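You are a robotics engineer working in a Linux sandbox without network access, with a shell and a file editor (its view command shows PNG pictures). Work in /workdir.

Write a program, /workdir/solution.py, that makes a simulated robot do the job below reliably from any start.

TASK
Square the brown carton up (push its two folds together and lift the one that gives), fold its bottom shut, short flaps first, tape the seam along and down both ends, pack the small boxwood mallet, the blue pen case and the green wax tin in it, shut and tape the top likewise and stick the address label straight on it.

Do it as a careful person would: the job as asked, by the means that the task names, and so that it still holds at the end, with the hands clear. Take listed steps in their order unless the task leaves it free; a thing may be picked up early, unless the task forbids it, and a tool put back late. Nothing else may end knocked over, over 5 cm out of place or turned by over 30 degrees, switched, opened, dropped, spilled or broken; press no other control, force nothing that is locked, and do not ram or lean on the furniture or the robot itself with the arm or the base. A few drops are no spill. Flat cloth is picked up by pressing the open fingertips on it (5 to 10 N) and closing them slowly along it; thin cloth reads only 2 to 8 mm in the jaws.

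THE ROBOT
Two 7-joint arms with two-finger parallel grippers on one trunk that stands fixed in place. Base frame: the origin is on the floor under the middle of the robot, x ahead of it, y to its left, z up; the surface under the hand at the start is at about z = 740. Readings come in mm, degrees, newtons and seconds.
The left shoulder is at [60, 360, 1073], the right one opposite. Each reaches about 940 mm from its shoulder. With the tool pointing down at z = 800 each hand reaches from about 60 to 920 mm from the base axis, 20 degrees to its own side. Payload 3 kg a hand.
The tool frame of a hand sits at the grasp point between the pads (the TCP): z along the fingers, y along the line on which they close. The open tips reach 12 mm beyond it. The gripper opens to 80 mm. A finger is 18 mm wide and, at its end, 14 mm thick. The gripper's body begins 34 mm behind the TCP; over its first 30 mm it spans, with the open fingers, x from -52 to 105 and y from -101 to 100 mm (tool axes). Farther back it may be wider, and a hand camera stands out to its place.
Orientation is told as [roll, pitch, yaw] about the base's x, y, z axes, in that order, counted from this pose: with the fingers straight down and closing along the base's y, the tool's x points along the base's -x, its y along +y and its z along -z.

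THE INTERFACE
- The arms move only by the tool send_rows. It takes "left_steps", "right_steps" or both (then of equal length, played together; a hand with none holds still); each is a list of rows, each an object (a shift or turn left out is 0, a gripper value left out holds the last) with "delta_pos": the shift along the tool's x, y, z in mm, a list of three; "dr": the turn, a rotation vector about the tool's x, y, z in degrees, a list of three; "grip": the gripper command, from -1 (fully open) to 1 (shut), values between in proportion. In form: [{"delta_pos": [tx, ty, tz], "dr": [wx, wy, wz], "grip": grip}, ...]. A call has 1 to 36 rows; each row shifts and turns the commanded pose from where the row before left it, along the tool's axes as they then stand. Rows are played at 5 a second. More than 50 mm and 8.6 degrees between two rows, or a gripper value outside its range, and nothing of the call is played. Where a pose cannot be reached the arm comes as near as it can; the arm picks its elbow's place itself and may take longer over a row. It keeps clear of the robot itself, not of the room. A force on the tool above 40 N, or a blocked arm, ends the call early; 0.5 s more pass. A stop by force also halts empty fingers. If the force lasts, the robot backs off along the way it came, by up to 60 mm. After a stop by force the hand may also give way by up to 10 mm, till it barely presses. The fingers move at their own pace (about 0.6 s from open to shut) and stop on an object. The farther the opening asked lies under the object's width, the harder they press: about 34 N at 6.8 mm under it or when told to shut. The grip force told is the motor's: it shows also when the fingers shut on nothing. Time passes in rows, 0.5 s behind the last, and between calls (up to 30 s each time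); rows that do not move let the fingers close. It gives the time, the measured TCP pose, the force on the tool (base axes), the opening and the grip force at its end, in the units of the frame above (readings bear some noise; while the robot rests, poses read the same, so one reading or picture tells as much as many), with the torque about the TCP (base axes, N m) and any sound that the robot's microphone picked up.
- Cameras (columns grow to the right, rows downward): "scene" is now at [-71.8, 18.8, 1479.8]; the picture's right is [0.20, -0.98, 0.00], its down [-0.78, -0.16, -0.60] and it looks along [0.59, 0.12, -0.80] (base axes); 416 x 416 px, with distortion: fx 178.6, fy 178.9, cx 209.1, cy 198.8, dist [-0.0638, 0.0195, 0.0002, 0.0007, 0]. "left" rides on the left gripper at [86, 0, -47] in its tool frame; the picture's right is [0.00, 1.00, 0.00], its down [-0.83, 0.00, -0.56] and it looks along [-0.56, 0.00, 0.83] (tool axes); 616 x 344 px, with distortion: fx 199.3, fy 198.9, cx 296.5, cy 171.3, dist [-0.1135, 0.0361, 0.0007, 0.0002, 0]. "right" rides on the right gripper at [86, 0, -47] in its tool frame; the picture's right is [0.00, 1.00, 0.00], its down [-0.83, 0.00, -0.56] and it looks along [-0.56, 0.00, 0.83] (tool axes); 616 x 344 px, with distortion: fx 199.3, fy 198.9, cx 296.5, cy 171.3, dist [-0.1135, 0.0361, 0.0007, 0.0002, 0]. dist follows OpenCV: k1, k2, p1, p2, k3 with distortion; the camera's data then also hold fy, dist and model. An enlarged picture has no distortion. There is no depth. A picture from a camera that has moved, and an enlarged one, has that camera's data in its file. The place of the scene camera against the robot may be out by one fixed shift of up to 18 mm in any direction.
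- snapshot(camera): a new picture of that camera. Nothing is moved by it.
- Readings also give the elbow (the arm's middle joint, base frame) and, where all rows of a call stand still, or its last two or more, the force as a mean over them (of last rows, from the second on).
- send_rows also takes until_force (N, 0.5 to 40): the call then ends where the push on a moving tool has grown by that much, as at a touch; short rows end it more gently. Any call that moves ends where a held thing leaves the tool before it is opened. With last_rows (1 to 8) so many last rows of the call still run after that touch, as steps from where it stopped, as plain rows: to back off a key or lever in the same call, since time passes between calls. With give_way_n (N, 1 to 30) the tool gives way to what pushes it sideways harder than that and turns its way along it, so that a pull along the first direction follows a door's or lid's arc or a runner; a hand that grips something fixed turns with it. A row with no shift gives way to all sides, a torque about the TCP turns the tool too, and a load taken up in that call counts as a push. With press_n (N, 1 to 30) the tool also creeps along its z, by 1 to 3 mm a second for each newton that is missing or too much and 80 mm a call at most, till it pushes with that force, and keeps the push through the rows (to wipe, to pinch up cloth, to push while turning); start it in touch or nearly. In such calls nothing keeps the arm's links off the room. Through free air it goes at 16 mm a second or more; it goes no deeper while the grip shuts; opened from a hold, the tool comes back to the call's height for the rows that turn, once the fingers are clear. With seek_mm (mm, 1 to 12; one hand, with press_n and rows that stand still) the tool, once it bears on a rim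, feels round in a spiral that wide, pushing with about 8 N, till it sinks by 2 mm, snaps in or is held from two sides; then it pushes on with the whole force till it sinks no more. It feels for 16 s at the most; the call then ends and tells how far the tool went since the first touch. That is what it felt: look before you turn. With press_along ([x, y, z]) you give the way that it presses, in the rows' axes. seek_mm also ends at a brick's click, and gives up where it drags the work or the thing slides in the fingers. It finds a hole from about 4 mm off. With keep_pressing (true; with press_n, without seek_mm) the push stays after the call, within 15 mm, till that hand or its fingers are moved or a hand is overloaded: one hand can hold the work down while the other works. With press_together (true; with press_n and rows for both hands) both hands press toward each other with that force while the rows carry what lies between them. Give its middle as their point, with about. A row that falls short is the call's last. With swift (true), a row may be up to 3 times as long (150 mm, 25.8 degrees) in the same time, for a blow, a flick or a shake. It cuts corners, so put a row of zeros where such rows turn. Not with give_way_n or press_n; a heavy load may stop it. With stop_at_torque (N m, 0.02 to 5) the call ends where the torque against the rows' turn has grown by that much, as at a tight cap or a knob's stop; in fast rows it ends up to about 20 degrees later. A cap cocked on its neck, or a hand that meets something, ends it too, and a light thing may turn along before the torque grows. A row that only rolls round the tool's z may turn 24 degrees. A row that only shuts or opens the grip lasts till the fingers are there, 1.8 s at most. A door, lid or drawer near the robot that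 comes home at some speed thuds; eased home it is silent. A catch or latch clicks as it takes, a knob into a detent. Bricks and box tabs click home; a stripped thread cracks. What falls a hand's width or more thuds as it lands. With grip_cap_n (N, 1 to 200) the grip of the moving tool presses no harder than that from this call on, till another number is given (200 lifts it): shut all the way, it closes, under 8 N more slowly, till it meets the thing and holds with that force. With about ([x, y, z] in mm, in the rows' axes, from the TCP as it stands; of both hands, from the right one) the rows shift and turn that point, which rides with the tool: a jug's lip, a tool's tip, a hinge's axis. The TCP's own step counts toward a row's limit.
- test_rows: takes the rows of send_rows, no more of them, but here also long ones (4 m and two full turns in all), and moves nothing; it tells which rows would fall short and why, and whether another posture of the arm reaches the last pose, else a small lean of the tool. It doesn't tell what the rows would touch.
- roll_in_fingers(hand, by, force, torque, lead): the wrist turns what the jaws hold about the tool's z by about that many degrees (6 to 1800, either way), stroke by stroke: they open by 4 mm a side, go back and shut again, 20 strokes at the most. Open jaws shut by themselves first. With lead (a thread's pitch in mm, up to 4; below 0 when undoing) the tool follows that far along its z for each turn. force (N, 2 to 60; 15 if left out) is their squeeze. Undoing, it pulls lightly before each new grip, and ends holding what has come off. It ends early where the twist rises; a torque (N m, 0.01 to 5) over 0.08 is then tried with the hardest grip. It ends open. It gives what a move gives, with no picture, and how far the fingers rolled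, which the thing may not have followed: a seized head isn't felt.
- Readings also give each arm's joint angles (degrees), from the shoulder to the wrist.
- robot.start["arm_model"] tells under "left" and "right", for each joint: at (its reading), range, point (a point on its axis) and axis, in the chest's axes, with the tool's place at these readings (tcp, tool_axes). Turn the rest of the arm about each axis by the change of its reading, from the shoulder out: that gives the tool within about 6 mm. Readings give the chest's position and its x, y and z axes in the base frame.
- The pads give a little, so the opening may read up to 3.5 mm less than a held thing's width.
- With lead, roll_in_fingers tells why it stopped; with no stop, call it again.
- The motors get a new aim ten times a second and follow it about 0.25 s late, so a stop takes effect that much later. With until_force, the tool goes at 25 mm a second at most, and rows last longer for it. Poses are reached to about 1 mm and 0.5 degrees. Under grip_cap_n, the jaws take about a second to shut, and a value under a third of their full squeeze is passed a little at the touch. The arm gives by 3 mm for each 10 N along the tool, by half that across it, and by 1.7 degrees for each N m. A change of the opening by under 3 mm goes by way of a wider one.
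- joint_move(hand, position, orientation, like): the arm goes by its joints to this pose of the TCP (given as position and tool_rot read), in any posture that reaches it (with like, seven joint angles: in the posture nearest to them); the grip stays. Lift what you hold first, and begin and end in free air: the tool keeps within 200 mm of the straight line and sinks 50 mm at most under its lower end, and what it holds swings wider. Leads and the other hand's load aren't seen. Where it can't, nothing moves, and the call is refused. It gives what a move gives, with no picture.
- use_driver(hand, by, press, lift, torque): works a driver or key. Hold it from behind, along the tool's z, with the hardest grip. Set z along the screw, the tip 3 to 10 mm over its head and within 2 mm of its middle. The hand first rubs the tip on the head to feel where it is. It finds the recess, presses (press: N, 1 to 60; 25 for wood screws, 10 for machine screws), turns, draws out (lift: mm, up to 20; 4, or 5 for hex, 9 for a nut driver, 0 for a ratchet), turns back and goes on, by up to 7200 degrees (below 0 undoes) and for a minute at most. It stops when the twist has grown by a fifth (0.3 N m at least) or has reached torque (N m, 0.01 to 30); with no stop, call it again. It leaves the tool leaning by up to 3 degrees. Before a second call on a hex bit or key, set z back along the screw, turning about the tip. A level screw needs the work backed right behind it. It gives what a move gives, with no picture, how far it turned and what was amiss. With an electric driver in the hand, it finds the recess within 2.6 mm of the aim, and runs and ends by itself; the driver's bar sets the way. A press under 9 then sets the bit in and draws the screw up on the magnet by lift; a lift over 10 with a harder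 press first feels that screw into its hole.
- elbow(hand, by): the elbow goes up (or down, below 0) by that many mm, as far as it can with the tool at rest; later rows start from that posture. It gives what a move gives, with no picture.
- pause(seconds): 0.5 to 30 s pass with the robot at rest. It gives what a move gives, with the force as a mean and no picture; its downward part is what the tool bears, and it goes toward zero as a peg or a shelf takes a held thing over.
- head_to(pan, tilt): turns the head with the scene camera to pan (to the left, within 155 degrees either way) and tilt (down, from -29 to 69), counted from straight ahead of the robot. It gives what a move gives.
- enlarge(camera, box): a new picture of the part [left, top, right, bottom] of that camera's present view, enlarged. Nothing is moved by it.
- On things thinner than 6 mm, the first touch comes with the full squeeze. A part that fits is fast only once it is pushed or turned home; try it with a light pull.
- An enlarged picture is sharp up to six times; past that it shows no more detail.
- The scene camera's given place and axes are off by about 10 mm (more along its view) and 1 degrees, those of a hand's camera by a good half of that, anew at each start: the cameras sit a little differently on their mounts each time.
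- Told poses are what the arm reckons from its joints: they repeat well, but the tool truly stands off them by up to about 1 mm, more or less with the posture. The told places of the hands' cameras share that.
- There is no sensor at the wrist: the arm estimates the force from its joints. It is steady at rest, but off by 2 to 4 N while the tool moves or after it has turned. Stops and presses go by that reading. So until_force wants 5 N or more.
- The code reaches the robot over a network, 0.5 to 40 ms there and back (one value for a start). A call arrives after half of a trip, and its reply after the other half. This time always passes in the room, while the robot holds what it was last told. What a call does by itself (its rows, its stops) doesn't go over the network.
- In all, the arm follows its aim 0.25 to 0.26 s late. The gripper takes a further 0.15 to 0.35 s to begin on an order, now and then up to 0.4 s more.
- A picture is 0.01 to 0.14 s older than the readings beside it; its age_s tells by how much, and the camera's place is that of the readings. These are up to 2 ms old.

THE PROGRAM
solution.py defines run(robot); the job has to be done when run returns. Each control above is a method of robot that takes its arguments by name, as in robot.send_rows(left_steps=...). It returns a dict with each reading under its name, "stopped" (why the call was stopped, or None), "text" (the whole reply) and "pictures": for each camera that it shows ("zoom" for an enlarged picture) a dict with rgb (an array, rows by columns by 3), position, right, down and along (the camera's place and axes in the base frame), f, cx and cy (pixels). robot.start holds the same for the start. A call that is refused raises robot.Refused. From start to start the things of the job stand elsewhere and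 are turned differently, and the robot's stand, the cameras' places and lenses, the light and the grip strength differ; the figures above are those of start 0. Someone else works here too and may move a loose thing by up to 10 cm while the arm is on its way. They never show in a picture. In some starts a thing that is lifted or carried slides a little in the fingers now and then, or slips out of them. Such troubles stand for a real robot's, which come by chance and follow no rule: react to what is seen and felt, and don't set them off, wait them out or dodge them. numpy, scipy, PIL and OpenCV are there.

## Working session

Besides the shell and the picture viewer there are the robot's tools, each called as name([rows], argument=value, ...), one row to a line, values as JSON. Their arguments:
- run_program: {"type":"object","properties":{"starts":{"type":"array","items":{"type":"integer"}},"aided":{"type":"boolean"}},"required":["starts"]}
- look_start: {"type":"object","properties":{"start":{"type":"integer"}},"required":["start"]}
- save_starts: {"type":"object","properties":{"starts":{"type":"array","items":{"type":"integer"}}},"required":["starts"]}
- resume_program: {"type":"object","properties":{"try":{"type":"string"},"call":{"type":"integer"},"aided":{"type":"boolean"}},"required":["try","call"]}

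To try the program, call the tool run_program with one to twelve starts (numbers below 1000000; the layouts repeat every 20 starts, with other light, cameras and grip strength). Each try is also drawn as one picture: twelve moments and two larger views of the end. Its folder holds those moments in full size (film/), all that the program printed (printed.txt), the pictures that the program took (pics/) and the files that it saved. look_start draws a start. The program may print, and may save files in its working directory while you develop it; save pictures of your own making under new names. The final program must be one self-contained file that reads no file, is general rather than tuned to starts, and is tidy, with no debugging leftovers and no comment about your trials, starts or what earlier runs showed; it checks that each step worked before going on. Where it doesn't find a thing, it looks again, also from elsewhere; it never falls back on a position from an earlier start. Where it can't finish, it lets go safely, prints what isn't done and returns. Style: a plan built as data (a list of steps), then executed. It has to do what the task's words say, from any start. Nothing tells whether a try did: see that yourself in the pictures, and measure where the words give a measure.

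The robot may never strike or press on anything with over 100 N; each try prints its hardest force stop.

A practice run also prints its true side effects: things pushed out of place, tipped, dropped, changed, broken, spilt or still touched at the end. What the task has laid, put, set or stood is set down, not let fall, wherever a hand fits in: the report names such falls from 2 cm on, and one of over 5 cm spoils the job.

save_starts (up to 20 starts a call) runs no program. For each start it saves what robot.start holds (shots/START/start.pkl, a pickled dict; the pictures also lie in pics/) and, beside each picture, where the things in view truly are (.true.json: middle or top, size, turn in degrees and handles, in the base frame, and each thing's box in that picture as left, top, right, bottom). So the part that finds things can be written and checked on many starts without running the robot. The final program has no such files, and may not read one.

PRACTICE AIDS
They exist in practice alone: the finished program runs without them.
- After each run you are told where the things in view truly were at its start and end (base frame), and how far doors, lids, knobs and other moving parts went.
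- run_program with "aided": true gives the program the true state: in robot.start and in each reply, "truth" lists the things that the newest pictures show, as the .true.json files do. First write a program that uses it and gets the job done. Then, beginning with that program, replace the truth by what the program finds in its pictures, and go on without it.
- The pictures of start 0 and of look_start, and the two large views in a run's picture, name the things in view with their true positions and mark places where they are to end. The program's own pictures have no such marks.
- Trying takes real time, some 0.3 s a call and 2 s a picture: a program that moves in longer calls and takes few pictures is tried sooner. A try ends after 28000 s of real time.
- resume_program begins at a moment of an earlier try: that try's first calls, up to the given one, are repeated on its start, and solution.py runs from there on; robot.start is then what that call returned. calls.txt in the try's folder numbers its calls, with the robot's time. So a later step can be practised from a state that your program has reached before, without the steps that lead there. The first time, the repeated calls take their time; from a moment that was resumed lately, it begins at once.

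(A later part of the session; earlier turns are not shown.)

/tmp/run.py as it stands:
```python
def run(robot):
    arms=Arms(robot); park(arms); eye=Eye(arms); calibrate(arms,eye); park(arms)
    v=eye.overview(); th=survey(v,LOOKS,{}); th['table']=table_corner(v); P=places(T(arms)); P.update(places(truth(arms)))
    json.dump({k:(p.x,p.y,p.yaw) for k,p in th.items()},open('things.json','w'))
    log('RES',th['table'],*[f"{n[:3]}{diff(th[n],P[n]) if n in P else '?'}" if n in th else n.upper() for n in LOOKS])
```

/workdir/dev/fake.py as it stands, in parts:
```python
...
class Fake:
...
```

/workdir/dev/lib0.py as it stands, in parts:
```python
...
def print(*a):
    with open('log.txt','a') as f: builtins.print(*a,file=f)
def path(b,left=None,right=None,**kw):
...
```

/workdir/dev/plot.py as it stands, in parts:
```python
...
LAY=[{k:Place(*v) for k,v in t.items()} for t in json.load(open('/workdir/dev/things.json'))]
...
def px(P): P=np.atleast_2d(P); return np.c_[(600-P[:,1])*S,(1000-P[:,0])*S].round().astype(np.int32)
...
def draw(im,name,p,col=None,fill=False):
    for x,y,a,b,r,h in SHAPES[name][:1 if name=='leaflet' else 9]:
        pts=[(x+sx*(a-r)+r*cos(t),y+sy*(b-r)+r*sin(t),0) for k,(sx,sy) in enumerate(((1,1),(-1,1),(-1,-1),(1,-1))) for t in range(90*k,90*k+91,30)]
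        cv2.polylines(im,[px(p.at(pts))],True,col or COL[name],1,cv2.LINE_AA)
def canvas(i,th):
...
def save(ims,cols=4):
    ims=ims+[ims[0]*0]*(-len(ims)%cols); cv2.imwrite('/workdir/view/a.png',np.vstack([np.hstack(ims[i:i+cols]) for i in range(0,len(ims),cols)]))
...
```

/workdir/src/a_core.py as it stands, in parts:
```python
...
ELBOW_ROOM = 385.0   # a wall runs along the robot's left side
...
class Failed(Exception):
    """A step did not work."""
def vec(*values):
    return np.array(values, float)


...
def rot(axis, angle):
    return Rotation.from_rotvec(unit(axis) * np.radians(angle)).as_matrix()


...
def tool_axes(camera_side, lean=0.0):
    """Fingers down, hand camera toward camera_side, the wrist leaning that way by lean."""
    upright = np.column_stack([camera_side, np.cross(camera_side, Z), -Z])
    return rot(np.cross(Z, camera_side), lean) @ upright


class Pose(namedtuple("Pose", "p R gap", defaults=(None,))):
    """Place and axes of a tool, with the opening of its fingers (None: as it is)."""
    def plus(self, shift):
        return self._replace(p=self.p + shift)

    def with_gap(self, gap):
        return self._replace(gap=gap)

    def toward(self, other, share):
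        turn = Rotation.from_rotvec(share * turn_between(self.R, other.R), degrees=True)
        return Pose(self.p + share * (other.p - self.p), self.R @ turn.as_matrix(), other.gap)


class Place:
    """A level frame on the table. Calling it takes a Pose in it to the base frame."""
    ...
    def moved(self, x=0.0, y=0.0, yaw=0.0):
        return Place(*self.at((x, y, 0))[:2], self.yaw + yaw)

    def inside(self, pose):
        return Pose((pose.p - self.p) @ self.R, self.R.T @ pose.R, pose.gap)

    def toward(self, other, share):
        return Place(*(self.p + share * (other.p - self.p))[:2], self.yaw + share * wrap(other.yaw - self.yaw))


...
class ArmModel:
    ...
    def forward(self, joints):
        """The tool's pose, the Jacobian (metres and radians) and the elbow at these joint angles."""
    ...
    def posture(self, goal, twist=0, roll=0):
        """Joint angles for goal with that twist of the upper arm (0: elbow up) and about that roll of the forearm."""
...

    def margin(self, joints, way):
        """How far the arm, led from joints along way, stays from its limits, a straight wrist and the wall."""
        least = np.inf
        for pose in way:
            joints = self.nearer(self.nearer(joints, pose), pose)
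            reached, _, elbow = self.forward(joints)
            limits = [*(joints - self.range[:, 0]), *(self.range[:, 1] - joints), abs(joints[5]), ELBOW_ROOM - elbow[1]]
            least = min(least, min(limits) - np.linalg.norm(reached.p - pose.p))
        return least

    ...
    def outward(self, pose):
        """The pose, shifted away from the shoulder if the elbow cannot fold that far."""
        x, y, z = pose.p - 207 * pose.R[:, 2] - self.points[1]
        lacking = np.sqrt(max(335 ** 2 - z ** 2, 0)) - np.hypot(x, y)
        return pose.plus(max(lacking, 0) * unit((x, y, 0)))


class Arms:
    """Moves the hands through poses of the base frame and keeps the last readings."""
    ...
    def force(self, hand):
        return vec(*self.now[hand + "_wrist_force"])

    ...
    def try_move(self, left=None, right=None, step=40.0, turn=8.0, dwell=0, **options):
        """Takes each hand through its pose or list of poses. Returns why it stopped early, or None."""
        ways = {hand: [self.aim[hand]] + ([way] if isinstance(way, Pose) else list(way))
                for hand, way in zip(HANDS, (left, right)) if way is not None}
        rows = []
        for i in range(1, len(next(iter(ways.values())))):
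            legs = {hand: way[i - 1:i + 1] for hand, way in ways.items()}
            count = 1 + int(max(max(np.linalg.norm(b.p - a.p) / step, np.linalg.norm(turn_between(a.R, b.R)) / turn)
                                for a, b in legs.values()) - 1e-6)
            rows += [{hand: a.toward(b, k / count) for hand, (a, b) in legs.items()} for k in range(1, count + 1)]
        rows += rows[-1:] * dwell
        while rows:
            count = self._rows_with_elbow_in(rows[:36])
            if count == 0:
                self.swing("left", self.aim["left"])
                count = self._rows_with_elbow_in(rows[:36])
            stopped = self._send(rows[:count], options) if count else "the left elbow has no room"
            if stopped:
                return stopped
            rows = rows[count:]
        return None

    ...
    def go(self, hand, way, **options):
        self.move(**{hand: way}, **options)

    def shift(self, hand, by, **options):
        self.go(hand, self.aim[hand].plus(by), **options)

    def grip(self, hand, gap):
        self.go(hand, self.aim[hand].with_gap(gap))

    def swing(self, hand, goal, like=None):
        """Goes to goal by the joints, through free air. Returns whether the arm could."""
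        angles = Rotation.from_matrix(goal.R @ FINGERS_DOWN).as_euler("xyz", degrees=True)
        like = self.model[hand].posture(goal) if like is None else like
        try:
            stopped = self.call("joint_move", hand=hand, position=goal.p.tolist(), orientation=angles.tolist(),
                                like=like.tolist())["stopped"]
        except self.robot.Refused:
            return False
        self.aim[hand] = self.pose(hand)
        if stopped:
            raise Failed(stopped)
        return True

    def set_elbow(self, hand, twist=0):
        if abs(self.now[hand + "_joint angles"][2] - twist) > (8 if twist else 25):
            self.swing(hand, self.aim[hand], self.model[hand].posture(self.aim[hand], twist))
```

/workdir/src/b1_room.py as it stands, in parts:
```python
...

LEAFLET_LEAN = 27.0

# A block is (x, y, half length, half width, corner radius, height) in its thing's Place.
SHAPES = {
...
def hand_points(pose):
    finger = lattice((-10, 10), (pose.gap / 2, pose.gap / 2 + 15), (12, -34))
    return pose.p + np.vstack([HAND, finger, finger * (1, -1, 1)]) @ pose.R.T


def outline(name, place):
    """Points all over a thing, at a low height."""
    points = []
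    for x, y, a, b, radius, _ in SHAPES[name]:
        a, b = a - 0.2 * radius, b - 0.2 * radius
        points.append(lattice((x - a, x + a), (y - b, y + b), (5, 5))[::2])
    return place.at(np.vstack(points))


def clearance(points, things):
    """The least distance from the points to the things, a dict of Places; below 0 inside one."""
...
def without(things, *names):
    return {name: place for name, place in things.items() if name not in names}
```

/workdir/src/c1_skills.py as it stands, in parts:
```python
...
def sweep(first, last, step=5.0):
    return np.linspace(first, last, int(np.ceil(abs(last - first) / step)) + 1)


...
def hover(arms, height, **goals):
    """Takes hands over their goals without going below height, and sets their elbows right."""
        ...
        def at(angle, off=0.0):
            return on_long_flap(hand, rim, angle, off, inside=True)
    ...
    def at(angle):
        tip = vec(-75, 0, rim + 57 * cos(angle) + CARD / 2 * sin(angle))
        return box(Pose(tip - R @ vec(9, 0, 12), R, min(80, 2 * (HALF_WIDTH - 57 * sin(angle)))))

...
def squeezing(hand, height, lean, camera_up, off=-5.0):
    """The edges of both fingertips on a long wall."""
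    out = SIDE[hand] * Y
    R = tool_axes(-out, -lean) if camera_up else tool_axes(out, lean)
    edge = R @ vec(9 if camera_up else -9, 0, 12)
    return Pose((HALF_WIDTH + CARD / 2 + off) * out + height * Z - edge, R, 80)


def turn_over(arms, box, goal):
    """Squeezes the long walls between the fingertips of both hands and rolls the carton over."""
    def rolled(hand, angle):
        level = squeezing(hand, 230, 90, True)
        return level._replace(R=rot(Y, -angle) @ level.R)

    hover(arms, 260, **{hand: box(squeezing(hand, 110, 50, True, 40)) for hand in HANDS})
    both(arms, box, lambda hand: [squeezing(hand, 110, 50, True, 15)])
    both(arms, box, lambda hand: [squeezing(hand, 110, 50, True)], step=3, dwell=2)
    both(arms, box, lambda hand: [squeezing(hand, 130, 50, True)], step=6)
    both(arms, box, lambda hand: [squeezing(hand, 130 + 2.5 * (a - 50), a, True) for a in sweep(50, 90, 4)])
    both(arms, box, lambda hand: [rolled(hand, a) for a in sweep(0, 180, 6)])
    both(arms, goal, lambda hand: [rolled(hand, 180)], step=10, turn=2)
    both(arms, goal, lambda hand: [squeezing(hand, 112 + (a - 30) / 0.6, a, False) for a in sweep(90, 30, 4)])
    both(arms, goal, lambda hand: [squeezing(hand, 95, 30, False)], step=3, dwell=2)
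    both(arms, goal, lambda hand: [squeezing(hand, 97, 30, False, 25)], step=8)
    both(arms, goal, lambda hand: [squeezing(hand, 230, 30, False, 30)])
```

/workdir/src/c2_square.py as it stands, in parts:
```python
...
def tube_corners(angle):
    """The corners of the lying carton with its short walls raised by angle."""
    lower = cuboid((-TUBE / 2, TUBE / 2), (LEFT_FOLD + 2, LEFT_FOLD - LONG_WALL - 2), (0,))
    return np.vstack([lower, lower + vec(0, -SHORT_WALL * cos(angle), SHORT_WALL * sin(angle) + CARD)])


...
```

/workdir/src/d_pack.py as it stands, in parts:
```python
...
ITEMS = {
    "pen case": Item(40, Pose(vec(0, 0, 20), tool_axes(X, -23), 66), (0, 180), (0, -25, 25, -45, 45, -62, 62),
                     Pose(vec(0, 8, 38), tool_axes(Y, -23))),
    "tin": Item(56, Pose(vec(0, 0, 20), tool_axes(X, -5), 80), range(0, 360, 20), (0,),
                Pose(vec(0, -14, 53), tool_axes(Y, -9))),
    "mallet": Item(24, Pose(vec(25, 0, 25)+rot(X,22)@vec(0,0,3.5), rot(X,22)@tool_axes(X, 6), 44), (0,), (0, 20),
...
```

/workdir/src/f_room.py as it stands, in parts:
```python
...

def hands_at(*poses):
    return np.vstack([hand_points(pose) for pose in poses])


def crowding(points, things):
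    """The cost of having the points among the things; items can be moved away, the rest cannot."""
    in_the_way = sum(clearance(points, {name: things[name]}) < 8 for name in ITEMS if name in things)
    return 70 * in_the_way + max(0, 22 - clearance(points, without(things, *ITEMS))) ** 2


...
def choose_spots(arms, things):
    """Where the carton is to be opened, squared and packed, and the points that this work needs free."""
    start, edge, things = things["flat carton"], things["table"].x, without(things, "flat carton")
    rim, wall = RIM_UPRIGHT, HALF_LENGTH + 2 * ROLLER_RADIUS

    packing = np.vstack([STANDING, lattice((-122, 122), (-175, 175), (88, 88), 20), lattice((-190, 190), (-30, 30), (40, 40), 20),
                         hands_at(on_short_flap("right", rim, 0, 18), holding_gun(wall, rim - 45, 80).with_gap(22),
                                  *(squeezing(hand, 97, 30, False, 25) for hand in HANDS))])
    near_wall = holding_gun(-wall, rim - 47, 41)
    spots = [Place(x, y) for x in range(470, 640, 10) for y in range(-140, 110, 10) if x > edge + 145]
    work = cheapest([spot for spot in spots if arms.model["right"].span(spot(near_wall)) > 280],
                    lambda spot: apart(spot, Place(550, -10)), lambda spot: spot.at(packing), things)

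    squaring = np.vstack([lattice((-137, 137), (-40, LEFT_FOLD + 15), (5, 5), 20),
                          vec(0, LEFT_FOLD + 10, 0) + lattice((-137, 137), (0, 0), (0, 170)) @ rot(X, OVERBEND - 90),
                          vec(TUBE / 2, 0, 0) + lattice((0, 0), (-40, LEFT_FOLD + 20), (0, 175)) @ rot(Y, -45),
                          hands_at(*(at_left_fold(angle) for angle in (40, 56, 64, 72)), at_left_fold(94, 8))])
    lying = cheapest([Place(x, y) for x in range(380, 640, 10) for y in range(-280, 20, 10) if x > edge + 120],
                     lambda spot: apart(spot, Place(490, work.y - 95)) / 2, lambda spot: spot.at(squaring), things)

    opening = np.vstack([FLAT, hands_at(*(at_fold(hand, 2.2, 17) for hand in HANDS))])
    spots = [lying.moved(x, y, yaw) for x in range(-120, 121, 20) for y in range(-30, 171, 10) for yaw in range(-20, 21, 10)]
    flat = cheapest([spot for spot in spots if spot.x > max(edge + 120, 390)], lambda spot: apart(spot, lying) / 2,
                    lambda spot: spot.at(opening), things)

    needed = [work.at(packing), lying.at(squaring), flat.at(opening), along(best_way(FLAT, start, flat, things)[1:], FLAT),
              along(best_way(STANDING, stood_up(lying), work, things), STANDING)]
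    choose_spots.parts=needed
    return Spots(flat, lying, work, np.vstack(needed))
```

```bash
cd /workdir && rm -f .gitignore && python3 - <<'E'
s=open('src/c1_skills.py').read()
s=s.replace("squeezing(hand, 112 + (a - 30) / 0.6, a, False)","squeezing(hand, np.interp(a, [30, 90], [128, 230]), a, False)").replace("squeezing(hand, 95, 30, False)]","squeezing(hand, 106, 30, False)]").replace("squeezing(hand, 97, 30, False, 25)","squeezing(hand, 107, 30, False, 25)")
open('src/c1_skills.py','w').write(s)
s=open('src/f_room.py').read()
s=s.replace("squeezing(hand, 97,","squeezing(hand, 106,").replace("> 280]","> 272]")
open('src/f_room.py','w').write(s)
E
dev/mk /tmp/run.py
cat > /tmp/p1.py <<'E'
import sys,time; sys.path.insert(0,'/workdir/dev')
from plot import *
from fake import Fake
arms=Arms(Fake()); ims=[]
for i,th in enumerate(LAY):
    t=time.time(); im=canvas(i,th); ims.append(im)
    try: s=choose_spots(arms,th)
    except Failed as e: print(i,e); continue
    fx=without(th,'flat carton',*ITEMS)
    print(i,*s[:3],[round(clearance(p,fx)) for p in choose_spots.parts],[(n[:3],[k for k,p in enumerate(choose_spots.parts) if clearance(p,{n:th[n]})<8]) for n in ITEMS if clearance(s.needed,{n:th[n]})<8],'%.1fs'%(time.time()-t))
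    draw(im,'open carton',s.work); draw(im,'flat carton',s.flat,(255,0,255)); cv2.polylines(im,[px(s.lying.at(tube_corners(90)[[0,1,3,2]]))],True,(0,200,0))
save(ims)
E
python3 /tmp/p1.py
```

```text
Traceback (most recent call last):
  File "/tmp/p1.py", line 6, in <module>
    t=time.time(); im=canvas(i,th); ims.append(im)
                      ~~~~~~^^^^^^
  File "/workdir/dev/plot.py", line 18, in canvas
    if n in SHAPES: draw(im,n,p)
                    ~~~~^^^^^^^^
  File "/workdir/dev/plot.py", line 11, in draw
    cv2.polylines(im,[px(p.at(pts))],True,col or COL[name],1,cv2.LINE_AA)
                                                 ~~~^^^^^^
KeyError: 'table'
```

View /workdir/view/a.png

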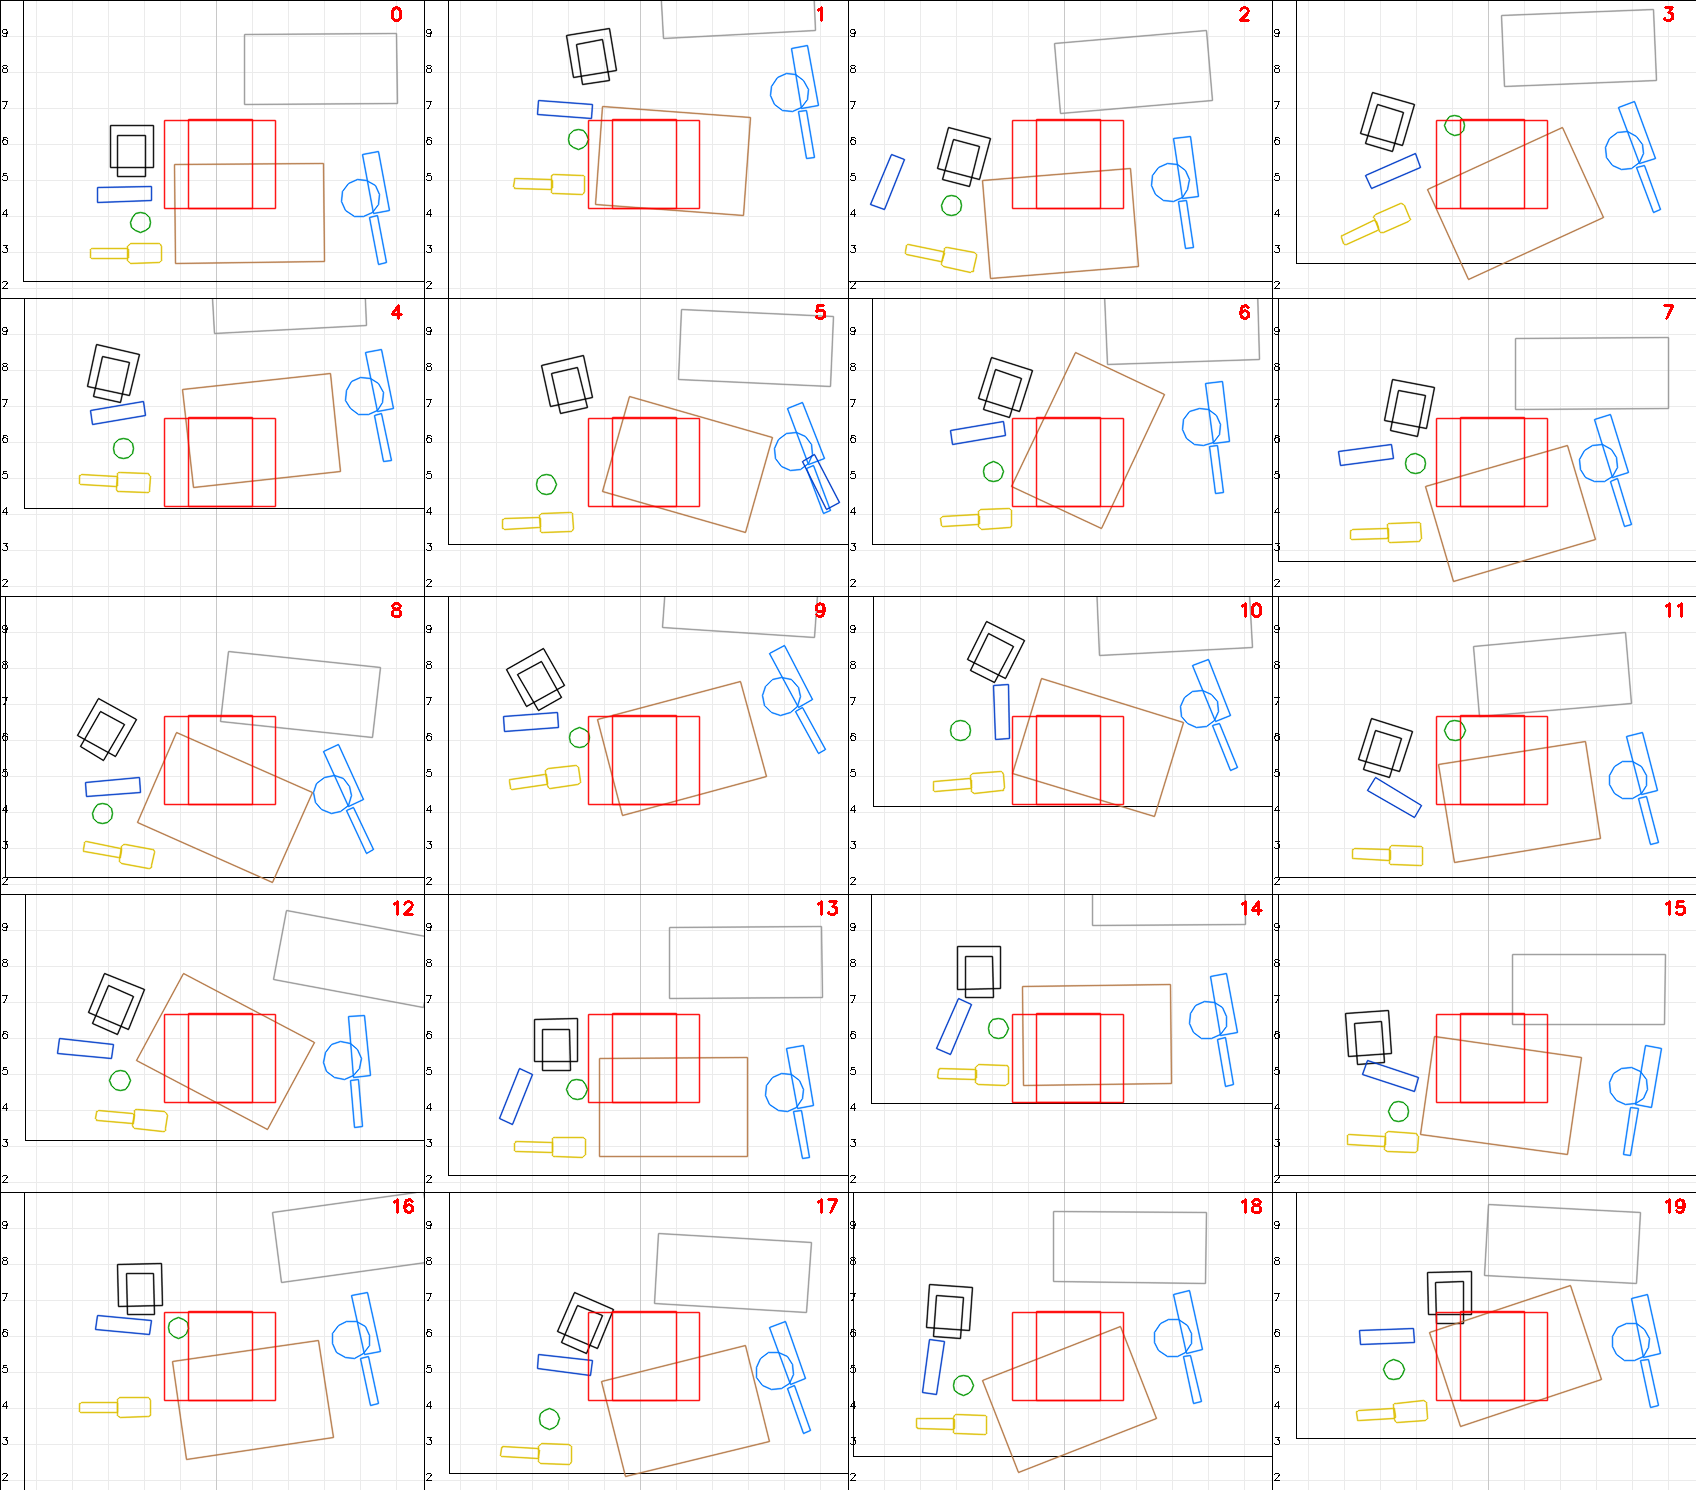

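```bash
cd /workdir && sed -i 's/if n in SHAPES: draw/if n in COL: draw/' dev/plot.py && python3 /tmp/p1.py
```

```text
0 (450,-70,20) (470,-150,0) (540,-20,0) [16, 20, 14, 24, 34] [] 3.5s
1 (550,-170,-10) (550,-170,0) (570,-10,0) [66, 27, 27, 43, 85] [] 0.4s
2 (420,0,10) (440,-110,0) (520,60,0) [12, 21, 4, 5, 33] [] 7.0s
3 (440,-150,-20) (480,-170,0) (550,-40,0) [20, 50, 22, 21, 78] [] 2.1s
4 (550,-120,-10) (550,-120,0) (570,-10,0) [85, 50, 35, 25, 150] [] 0.2s
5 (470,-90,0) (490,-120,0) (550,-10,0) [21, 27, 29, 23, 69] [] 0.3s
6 (490,-130,-20) (490,-140,0) (530,-10,0) [19, 27, 22, 17, 56] [('tin', [3])] 1.6s
7 (410,-70,-20) (450,-100,0) (470,60,0) [26, 23, 15, 15, 49] [('mal', [3])] 6.2s
8 (400,30,-20) (400,-120,0) (470,60,0) [17, 22, 18, 17, 48] [('pen', [2, 3])] 7.1s
9 (550,-120,0) (550,-130,0) (570,-10,0) [60, 41, 21, 21, 127] [] 0.2s
10 (550,-130,-20) (550,-130,0) (570,-10,0) [74, 48, 23, 20, 115] [] 1.1s
11 (400,-60,-10) (420,-110,0) (500,70,0) [12, 23, 16, 48, 33] [('tin', [0, 4])] 6.5s
12 (450,-40,-20) (490,-150,0) (550,-10,0) [38, 41, 23, 20, 98] [('mal', [2, 3])] 5.0s
13 (450,-70,20) (470,-160,0) (540,-20,0) [17, 21, 14, 24, 36] [('tin', [2, 3])] 6.6s
14 (550,-100,-20) (550,-150,0) (570,-10,0) [40, 36, 19, 19, 104] [] 1.0s
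15 (420,-40,-10) (400,-90,0) (480,50,0) [19, 23, 20, 63, 44] [] 4.9s
16 (450,-130,-20) (450,-160,0) (540,-30,0) [25, 57, 24, 23, 95] [] 1.4s
17 (400,-60,0) (400,-170,0) (530,-10,0) [1, 21, 14, 16, 3] [('pen', [2, 3])] 8.3s
18 (450,-60,-20) (490,-110,0) (540,-10,0) [20, 35, 24, 23, 70] [] 1.3s
19 (450,-150,-20) (470,-200,0) (560,-60,0) [12, 23, 19, 10, 18] [] 4.2s
```

```bash
cd /workdir && cat > src/d_pack.py <<'E'


# ---------------------------------------------------------------- packing

# hold: the hand in the item's Place; turns: turns of that Place that leave the item alike;
# middle: where it balances; laid: the hand in the carton's Place as it lets go. The hand fits in only
# along the carton, so the pen case goes in crosswise with the tin on it, and the mallet beside them.
Item = namedtuple("Item", "width hold turns middle laid")
ITEMS = {
    "pen case": Item(40, Pose(vec(0, 0, 20), tool_axes(X, -23), 66), (0, 180), vec(0, 0, 18),
                     Pose(vec(14, 8, 38), tool_axes(Y, -23))),
    "tin": Item(55, Pose(vec(0, 0, 20), tool_axes(X, -5), 80), range(0, 360, 20), vec(0, 0, 18),
                Pose(vec(14, -14, 53), tool_axes(Y, -9))),
    "mallet": Item(23, Pose(vec(25, -1.3, 28.2), rot(X, 22) @ tool_axes(X, 6), 44), (0,), vec(-35, 0, 26),
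                   Pose(vec(15, 42, 77), rot(X, 20) @ tool_axes(X, -14))),
}


def feel(arms, hand, pose, push, above=4.0, below=10.0):
    """Lowers the hand toward pose step by step till it pushes; returns how far over pose that was."""
    arms.go(hand, pose.plus(above * Z), step=10, dwell=3)
    free = arms.force(hand)[2]
    for height in np.arange(above - 1.5, -below, -1.5):
        arms.go(hand, pose.plus(height * Z), dwell=2)
        if arms.force(hand)[2] - free > push:
            return height
    raise Failed("the fingers meet nothing")


def best_pose(arms, poses, things, room):
    """Of the left hand's poses within reach, the one with most room on the way in; None if there is none."""
    model = arms.model["left"]
    rated = [(min(clearance(hands_at(*(pose.plus(-back * pose.R[:, 2]) for back in (0, 50, 100))), things), 30), pose)
             for pose in poses]
    rated = [(free, model.margin(model.posture(pose), [pose]), pose) for free, pose in rated if free >= room]
    rated = [(free + min(margin, 40) / 4, pose) for free, margin, pose in rated if margin > 6]
    return max(rated, key=lambda entry: entry[0])[1] if rated else None


def best_hold(arms, name, things, room):
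    item = ITEMS[name]
    return best_pose(arms, [things[name].moved(yaw=turn)(item.hold) for turn in item.turns], without(things, name), room)


def way_in(arms, hold):
    return [arms.model["left"].outward(hold.plus(-back * hold.R[:, 2])) for back in (220, 130, 80, 40)]


def take(arms, hold):
    way = way_in(arms, hold)
    arms.go("left", way)
    arms.go("left", hold, step=10)
    arms.grip("left", 0)
    arms.go("left", way[-1].with_gap(0), step=8)


def carry(arms, hold, place, goal):
    """Takes an item at hold and sets it down at goal."""
    laid = goal(place.inside(hold)).with_gap(0)
    take(arms, hold)
    arms.go("left", [pose.with_gap(0) for pose in (way_in(arms, hold)[2], *way_in(arms, laid)[2:], laid.plus(10 * Z))], step=15)
    arms.go("left", laid, step=4)
    arms.grip("left", hold.gap)
    arms.go("left", way_in(arms, laid.with_gap(hold.gap))[::-1])


def drag(arms, touch, place, goal):
    """Presses the fingertips on an item at touch and slides it to goal."""
    arms.go("left", way_in(arms, touch))
    feel(arms, "left", touch, 9)
    pressed = place.inside(arms.aim["left"])
    arms.go("left", [place.toward(goal, share)(pressed) for share in sweep(0, 1, 0.1)], step=8, turn=3)
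    arms.go("left", way_in(arms, arms.aim["left"])[::-1])


def lay_in(arms, name, box):
    item = ITEMS[name]
    laid = box(item.laid)
    hover(arms, 280, left=laid)
    arms.set_elbow("left", 45)
    arms.go("left", laid.plus(90 * Z), step=20)
    arms.go("left", laid.plus(40 * Z), step=10)
    arms.go("left", laid.plus(15 * Z), step=5)
    arms.try_move(laid.plus(box.R @ vec(-7 if name == "mallet" else 0, 0, 0)), step=3, until_force=7)
    arms.grip("left", item.width + 14)
    arms.shift("left", 30 * Z, step=10)
    arms.shift("left", 200 * Z)
E
python3 - <<'E'
s=open('src/f_room.py').read()
h=s[s.index("def hands_at"):s.index("def crowding")]
s=s.replace(h,'')
s=s.replace("[Place(x, y) for x in range(470, 640, 10) for y in range(-140, 110, 10) if x > edge + 145]","[Place(x, y, yaw) for x in range(470, 640, 10) for y in range(-140, 110, 10) for yaw in (0, 8) if x > edge + 145]")
s+='''

def is_ready(arms, name, things, spots, room):
    """Whether an item is out of the carton's way and can be taken when its turn comes."""
    then = {**without(things, "flat carton", *list(ITEMS)[:list(ITEMS).index(name)]), "open carton": spots.work}
    return (clearance(outline(name, things[name]), without(then, *ITEMS)) > room
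            and clearance(spots.needed, {name: things[name]}) > room and best_hold(arms, name, then, room) is not None)


def plan_shift(arms, name, things, spots):
    """How to bring an item to the nearest place where it is ready: carry or drag, the hand's pose and that place."""
    item, place, others, table = ITEMS[name], things[name], without(things, name), things["table"]
    holds = [Pose(item.middle, rot(X, roll) @ tool_axes(X), 66 if name == "pen case" else 80) for roll in (0, -10, 10)]
    touches = [] if name == "mallet" else [Pose(vec(0, 0, 36), tool_axes(Y), 80 if name == "pen case" else 4)]
    moves = sorted(((x, y, turn) for x in range(-260, 261, 20) for y in range(-260, 261, 20)
                    for turn in ((0,) if name == "tin" else range(-30, 31, 15))), key=lambda move: np.linalg.norm(move * vec(1, 1.5, 3)))
    for skill, poses in ((carry, holds), (drag, touches)):
        pose = best_pose(arms, [place.moved(yaw=turn)(pose) for pose in poses for turn in item.turns], others, 5)
        for goal in (place.moved(*move) for move in moves if pose):
            points = outline(name, goal)
            if points[:, 0].min() < table.x + 25 or clearance(points, others) < 15:
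                continue
            if skill is drag:
                way = [place.toward(goal, share) for share in sweep(0.2, 1, 0.2)]
                swept = np.vstack([outline(name, at) for at in way] + [hand_points(at(place.inside(pose))) for at in way])
            else:
                swept = np.vstack([outline(name, place.toward(goal, share)) + 75 * Z for share in sweep(0.2, 1, 0.2)])
            if (clearance(swept, others) >= min(4, clearance(outline(name, place), others))
                    and is_ready(arms, name, {**things, name: goal}, spots, 16)
                    and best_pose(arms, [goal(place.inside(pose))], others, 5)):
                return skill, pose, goal
    raise Failed(f"there is no room to take the {name}")
'''
open('src/f_room.py','w').write(s)
s=open('src/b1_room.py').read()
s=s.replace("def outline(",h+"def outline(")
open('src/b1_room.py','w').write(s)
E
dev/mk /tmp/run.py
cat > /tmp/p1.py <<'E'
import sys,time,pickle; sys.path.insert(0,'/workdir/dev')
from plot import *
from fake import Fake
from multiprocessing import Pool
arms=Arms(Fake())
def one(i):
    th=dict(LAY[i]); t=time.time(); im=canvas(i,th); o=[i]
    try:
        s=choose_spots(arms,th); fx=without(th,'flat carton',*ITEMS)
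        o+=[*s[:3],[round(clearance(p,fx)) for p in choose_spots.parts]]
        draw(im,'open carton',s.work); draw(im,'flat carton',s.flat,(255,0,255)); cv2.polylines(im,[px(s.lying.at(tube_corners(90)[[0,1,3,2]]))],True,(0,200,0))
        for n in list(ITEMS)[::-1]:
            if not is_ready(arms,n,th,s,7):
                sk,pose,goal=plan_shift(arms,n,th,s); o+=[n[:3],sk.__name__,f'{th[n]}>{goal}']; cv2.arrowedLine(im,*px([th[n].p,goal.p]).tolist(),(0,0,0)); th[n]=goal; draw(im,n,goal)
    except Failed as e: o.append(e)
    return im,o+['%.0fs'%(time.time()-t)]
R=Pool(2).map(one,[int(a) for a in sys.argv[1:]] or range(20))
for im,o in R: print(*o)
save([r[0] for r in R])
E
export OMP_NUM_THREADS=1 OPENBLAS_NUM_THREADS=1; python3 /tmp/p1.py
```

```text
0 (450,-70,20) (470,-150,0) (540,-20,0) [16, 20, 14, 24, 34] pen drag (462,256,-88)>(460,316,-88) 5s
1 (550,-170,-10) (550,-170,0) (570,-10,0) [66, 27, 27, 43, 85] tin carry (615,173,0)>(614,273,0) pen drag (698,210,86)>(721,249,86) 3s
2 (420,0,10) (440,-110,0) (510,30,8) [12, 21, 4, 5, 38] tin carry (431,313,-0)>(411,313,-0) there is no room to take the pen case 14s
3 (440,-150,-20) (480,-170,0) (550,-40,0) [20, 50, 22, 21, 78] tin carry (653,94,-0)>(773,93,-0) pen drag (526,265,-67)>(515,391,-67) 8s
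4 (550,-120,-10) (550,-120,0) (570,-10,0) [85, 50, 35, 25, 150] pen drag (682,274,-80)>(641,388,-65) 2s
5 (470,-90,0) (490,-120,0) (550,-10,0) [21, 27, 29, 23, 69] pen drag (615,201,43)>(604,301,28) 2s
6 (490,-130,-20) (490,-140,0) (550,-10,8) [21, 27, 22, 17, 39] tin carry (518,198,-0)>(539,238,-0) pen drag (626,241,-80)>(615,300,-80) 4s
7 (410,-70,-20) (450,-100,0) (500,20,8) [20, 23, 15, 15, 53] mal carry (348,285,93)>(347,305,93) tin carry (541,202,-0)>(501,262,-0) 8s
8 (400,30,-20) (400,-120,0) (470,60,0) [17, 22, 18, 17, 48] pen drag (470,288,-85)>(483,369,-70) 11s
9 (550,-120,0) (550,-130,0) (570,-10,0) [60, 41, 21, 21, 127] tin carry (607,169,-0)>(568,309,-0) pen drag (652,303,-86)>(624,402,-71) 5s
10 (550,-130,-20) (550,-130,0) (570,-10,0) [74, 48, 23, 20, 115] pen carry (679,174,1)>(716,315,-29) 3s
11 (400,-60,-10) (420,-110,0) (470,60,8) [12, 23, 16, 48, 53] there is no room to take the mallet 7s
12 (450,-40,-20) (490,-150,0) (550,-10,0) [38, 41, 23, 20, 98] mal carry (377,236,85)>(384,316,85) pen drag (572,364,84)>(554,386,114) 6s
13 (450,-70,20) (470,-160,0) (540,-20,0) [17, 21, 14, 24, 36] tin carry (459,176,0)>(498,396,0) there is no room to take the pen case 15s
14 (550,-100,-20) (550,-150,0) (570,-10,0) [40, 36, 19, 19, 104] tin carry (628,184,0)>(567,264,0) pen carry (633,307,-23)>(649,343,-23) 3s
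15 (420,-40,-10) (400,-90,0) (480,50,0) [19, 23, 20, 63, 44] tin carry (397,249,-0)>(397,329,-0) there is no room to take the pen case 7s
16 (450,-130,-20) (450,-160,0) (540,-30,0) [25, 57, 24, 23, 95] tin carry (624,106,-0)>(545,247,-0) pen drag (632,258,85)>(617,320,85) 9s
17 (400,-60,0) (400,-170,0) (530,-10,0) [1, 21, 14, 16, 3] there is no room to take the mallet 12s
18 (450,-60,-20) (490,-110,0) (540,-10,0) [20, 35, 24, 23, 70] pen carry (515,365,-8)>(498,388,-8) 3s
19 (450,-150,-20) (470,-200,0) (560,-60,0) [12, 23, 19, 10, 18] 7s
```

```bash
cd /workdir && cat > /tmp/p2.py <<'E'
import sys,time,pickle; sys.path.insert(0,'/workdir/dev')
from plot import *
from fake import Fake
arms=Arms(Fake()); m=arms.model['left']; print(m.range.tolist())
def rep(p,th):
    q=m.posture(p); return f"m{m.margin(q,[p]):.0f} {q.round().astype(int).tolist()} ey{m.forward(q)[2][1]:.0f} "+str({k[:3]:round(c) for k,v in th.items() if (c:=clearance(hand_points(p),{k:v}))<20})
for i in (2,13,15):
    th=LAY[i]
    for t in (0,180): print(i,'hold',rep(th['pen case'].moved(yaw=t)(ITEMS['pen case'].hold),without(th,'pen case')),'| touch',rep(th['pen case'].moved(yaw=t)(Pose(vec(0,0,36),tool_axes(Y),80)),without(th,'pen case')))
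for i in (0,2,8,11,17):
    th=LAY[i]; print(i,rep(th['mallet'](ITEMS['mallet'].hold),without(th,'mallet')),'|',rep(th['mallet'](Pose(vec(-35,0,26),rot(X,15)@tool_axes(X,-15),80)),without(th,'mallet')))
E
python3 /tmp/p2.py
```

```text
[[-164.0, 164.0], [-99.0, 99.0], [-164.0, 164.0], [6.0, 174.0], [-164.0, 164.0], [-33.0, 179.0], [-209.0, 119.0]]
2 hold m-116 [-36, 34, 0, 140, -71, -20, -165] ey501 {} | touch m-31 [-17, 22, 0, 144, 0, 14, -129] ey416 {}
2 hold m-28 [-14, 29, 0, 130, -20, 42, -19] ey413 {} | touch m-31 [-17, 22, 0, 144, 0, 14, 51] ey416 {}
13 hold m-118 [-22, 23, 0, 139, -105, 4, -117] ey434 {} | touch m7 [2, 16, 0, 158, 0, 7, -110] ey354 {'fee': 9}
13 hold m31 [4, 22, 0, 143, -12, 38, -8] ey347 {} | touch m7 [2, 16, 0, 158, 0, 7, 70] ey354 {'fee': 9}
15 hold m26 [13, 25, 0, 140, -61, 26, -37] ey314 {'fee': 13, 'tin': 19} | touch m13 [12, 21, 0, 146, 0, 13, -7] ey322 {'fee': -6}
15 hold m30 [9, 25, 0, 138, 50, 30, 34] ey328 {'fee': -12} | touch m13 [12, 21, 0, 146, 0, 13, -187] ey322 {'fee': -6}
0 m8 [18, 10, 0, 166, 29, 26, -99] ey318 {} | m12 [32, 12, 0, 162, -11, 27, -49] ey283 {'tin': 2}
2 m6 [-2, 9, 0, 168, 2, 26, -104] ey365 {'tin': 6} | m4 [12, 9, 0, 170, -43, 22, -48] ey333 {'tin': 14}
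8 m7 [14, 9, 0, 167, 17, 26, -102] ey327 {'tin': -5} | m8 [29, 10, 0, 166, -24, 24, -50] ey293 {'fla': 13}
11 m5 [13, 9, 0, 169, 24, 25, -102] ey331 {} | m7 [28, 10, 0, 167, -18, 24, -49] ey296 {'pen': 4}
17 m4 [11, 8, 0, 170, 23, 24, -103] ey335 {'tin': 13} | m6 [26, 9, 0, 168, -20, 23, -48] ey301 {'tin': 4}
```

```bash
cd /workdir && python3 - <<'E'
s=open('src/a_core.py').read()
s=s.replace('''    def margin(self, joints, way):''','''    def least_twist(self, goal):
        """The least twist of the upper arm that keeps the elbow well away from the wall."""
        twists = (0, 20, -20, 40, -40)
        return next((twist for twist in twists if self.forward(self.posture(goal, twist))[2][1] < ELBOW_ROOM - 15), 0)

    def margin(self, joints, way):''')
s=s.replace('''                self.swing("left", self.aim["left"])
''','''                model, aim = self.model["left"], self.aim["left"]
                self.swing("left", aim, model.posture(aim, model.least_twist(rows[-1]["left"]) or model.least_twist(aim)))
''')
s=s.replace("like = self.model[hand].posture(goal) if like is None else like","like = self.model[hand].posture(goal, self.model[hand].least_twist(goal)) if like is None else like")
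s=s.replace('''    def set_elbow(self, hand, twist=0):
''','''    def set_elbow(self, hand, twist=0):
        twist = twist or self.model[hand].least_twist(self.aim[hand])
''')
open('src/a_core.py','w').write(s)
s=open('src/d_pack.py').read()
s=s.replace("model.margin(model.posture(pose), [pose])","model.margin(model.posture(pose, model.least_twist(pose)), [pose])").replace("if margin > 6","if margin > 3")
s=s.replace("(way_in(arms, hold)[2], *way_in(arms, laid)[2:], laid.plus(10 * Z))], step=15)","(way_in(arms, laid)[-1], laid.plus(10 * Z))], step=15)").replace("(220, 130, 80, 40)","(220, 130, 85, 45)")
s=s.replace("[pose.with_gap(0) for pose in (way_in(arms, laid)[-1], laid.plus(10 * Z))]","[way_in(arms, laid)[-1], laid.plus(10 * Z)]")
open('src/d_pack.py','w').write(s)
s=open('src/f_room.py').read()
s=s[:s.index("def is_ready")]+'''def is_ready(arms, name, things, spots, room=7):
    """Whether an item is out of the carton's way and can be seen and taken when its turn comes."""
    then = {**without(things, "flat carton", *list(ITEMS)[:list(ITEMS).index(name)]), "open carton": spots.work}
    points = outline(name, things[name])
    sight = np.vstack([points + share * (HEAD - points) for share in (0, 0.1, 0.2)])
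    return (min(clearance(sight, without(then, *ITEMS)), clearance(spots.needed, {name: things[name]})) > room
            and best_hold(arms, name, then, room) is not None)


def plan_shift(arms, name, things, spots):
    """How to bring an item to the nearest place where it is ready: carry or drag, the hand's pose and that place."""
    item, place, others = ITEMS[name], things[name], without(things, name)
    holds = [Pose(item.middle, rot(X, roll) @ tool_axes(X, lean), 66 if name == "pen case" else 80)
             for roll, lean in ((0, 0), (0, -20), (12, -12))]
    touches = [] if name == "mallet" else [Pose(vec(0, 0, 36), tool_axes(Y), 80 if name == "pen case" else 4)]
    moves = [(x, y, turn) for x in range(-260, 261, 20) for y in range(-260, 261, 20)
             for turn in ((0,) if name == "tin" else range(-30, 31, 15))]
    goals = [place.moved(*move) for move in sorted(moves, key=lambda move: np.linalg.norm(move * vec(1, 1.5, 3)))]
    ready = [other for other in ITEMS if other in others and is_ready(arms, other, things, spots)]
    least = min(4, clearance(outline(name, place), others) - 1)
    for skill, poses, lift in ((carry, holds, 35), (drag, touches, 0)):
        pose = best_pose(arms, [place.moved(yaw=turn)(pose) for pose in poses for turn in item.turns], others, 5)
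        for goal in goals if pose else ():
            points, way = outline(name, goal), [place.toward(goal, share) for share in sweep(0.2, 1, 0.2)]
            if (points[:, 0].min() > things["table"].x + 25 and clearance(points, others) > 15
                    and all(clearance(np.vstack([outline(name, at), hand_points(at(place.inside(pose)))]) + lift * Z, others) > least
                            for at in way)
                    and is_ready(arms, name, {**things, name: goal}, spots, 16)
                    and all(is_ready(arms, other, {**things, name: goal}, spots) for other in ready)
                    and best_pose(arms, [goal(place.inside(pose))], others, 5)):
                return skill, pose, goal
    raise Failed(f"there is no room to take the {name}")
'''
open('src/f_room.py','w').write(s)
s=open('src/b1_room.py').read()
s=s.replace("LEAFLET_LEAN = 27.0\n","LEAFLET_LEAN = 27.0\nHEAD = vec(-70, 0, 1480)\n")
open('src/b1_room.py','w').write(s)
E
dev/mk /tmp/run.py; export OMP_NUM_THREADS=1 OPENBLAS_NUM_THREADS=1; python3 /tmp/p1.py | sed 's/ (.*\] / /'
```

```text
0 pen drag (462,256,-88)>(460,316,-88) 5s
1 mal carry (490,253,89)>(491,293,89) tin carry (615,173,0)>(614,273,0) pen carry (698,210,86)>(724,289,86) 4s
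2 tin carry (431,313,-0)>(411,333,-0) 10s
3 tin carry (653,94,-0)>(834,192,-0) pen drag (526,265,-67)>(515,391,-67) 9s
4 pen drag (682,274,-80)>(641,388,-65) 2s
5 pen carry (615,201,43)>(618,286,13) 3s
6 tin carry (518,198,-0)>(539,238,-0) pen carry (626,241,-80)>(639,283,-80) 4s
7 mal carry (348,285,93)>(347,305,93) tin carry (541,202,-0)>(501,262,-0) 7s
8 pen drag (470,288,-85)>(483,369,-70) 10s
9 tin drag (607,169,-0)>(588,269,-0) pen drag (652,303,-86)>(626,382,-71) 7s
10 pen carry (679,174,1)>(695,355,-14) 5s
11 tin carry (627,93,0)>(807,154,0) pen carry (441,261,60)>(412,370,45) 13s
12 mal carry (377,236,85)>(384,316,85) pen drag (572,364,84)>(558,425,84) 7s
13 tin carry (459,176,0)>(318,436,0) 14s
14 mal carry (500,253,89)>(481,294,89) tin carry (628,184,0)>(567,264,0) 3s
15 tin carry (397,249,-0)>(397,329,-0) pen carry (496,271,72)>(471,448,102) 10s
16 tin drag (624,106,-0)>(505,247,-0) pen drag (632,258,85)>(617,320,85) 8s
17 pen drag (522,210,83)>(532,290,83) 11s
18 pen carry (515,365,-8)>(498,388,-8) 3s
19 7s
```

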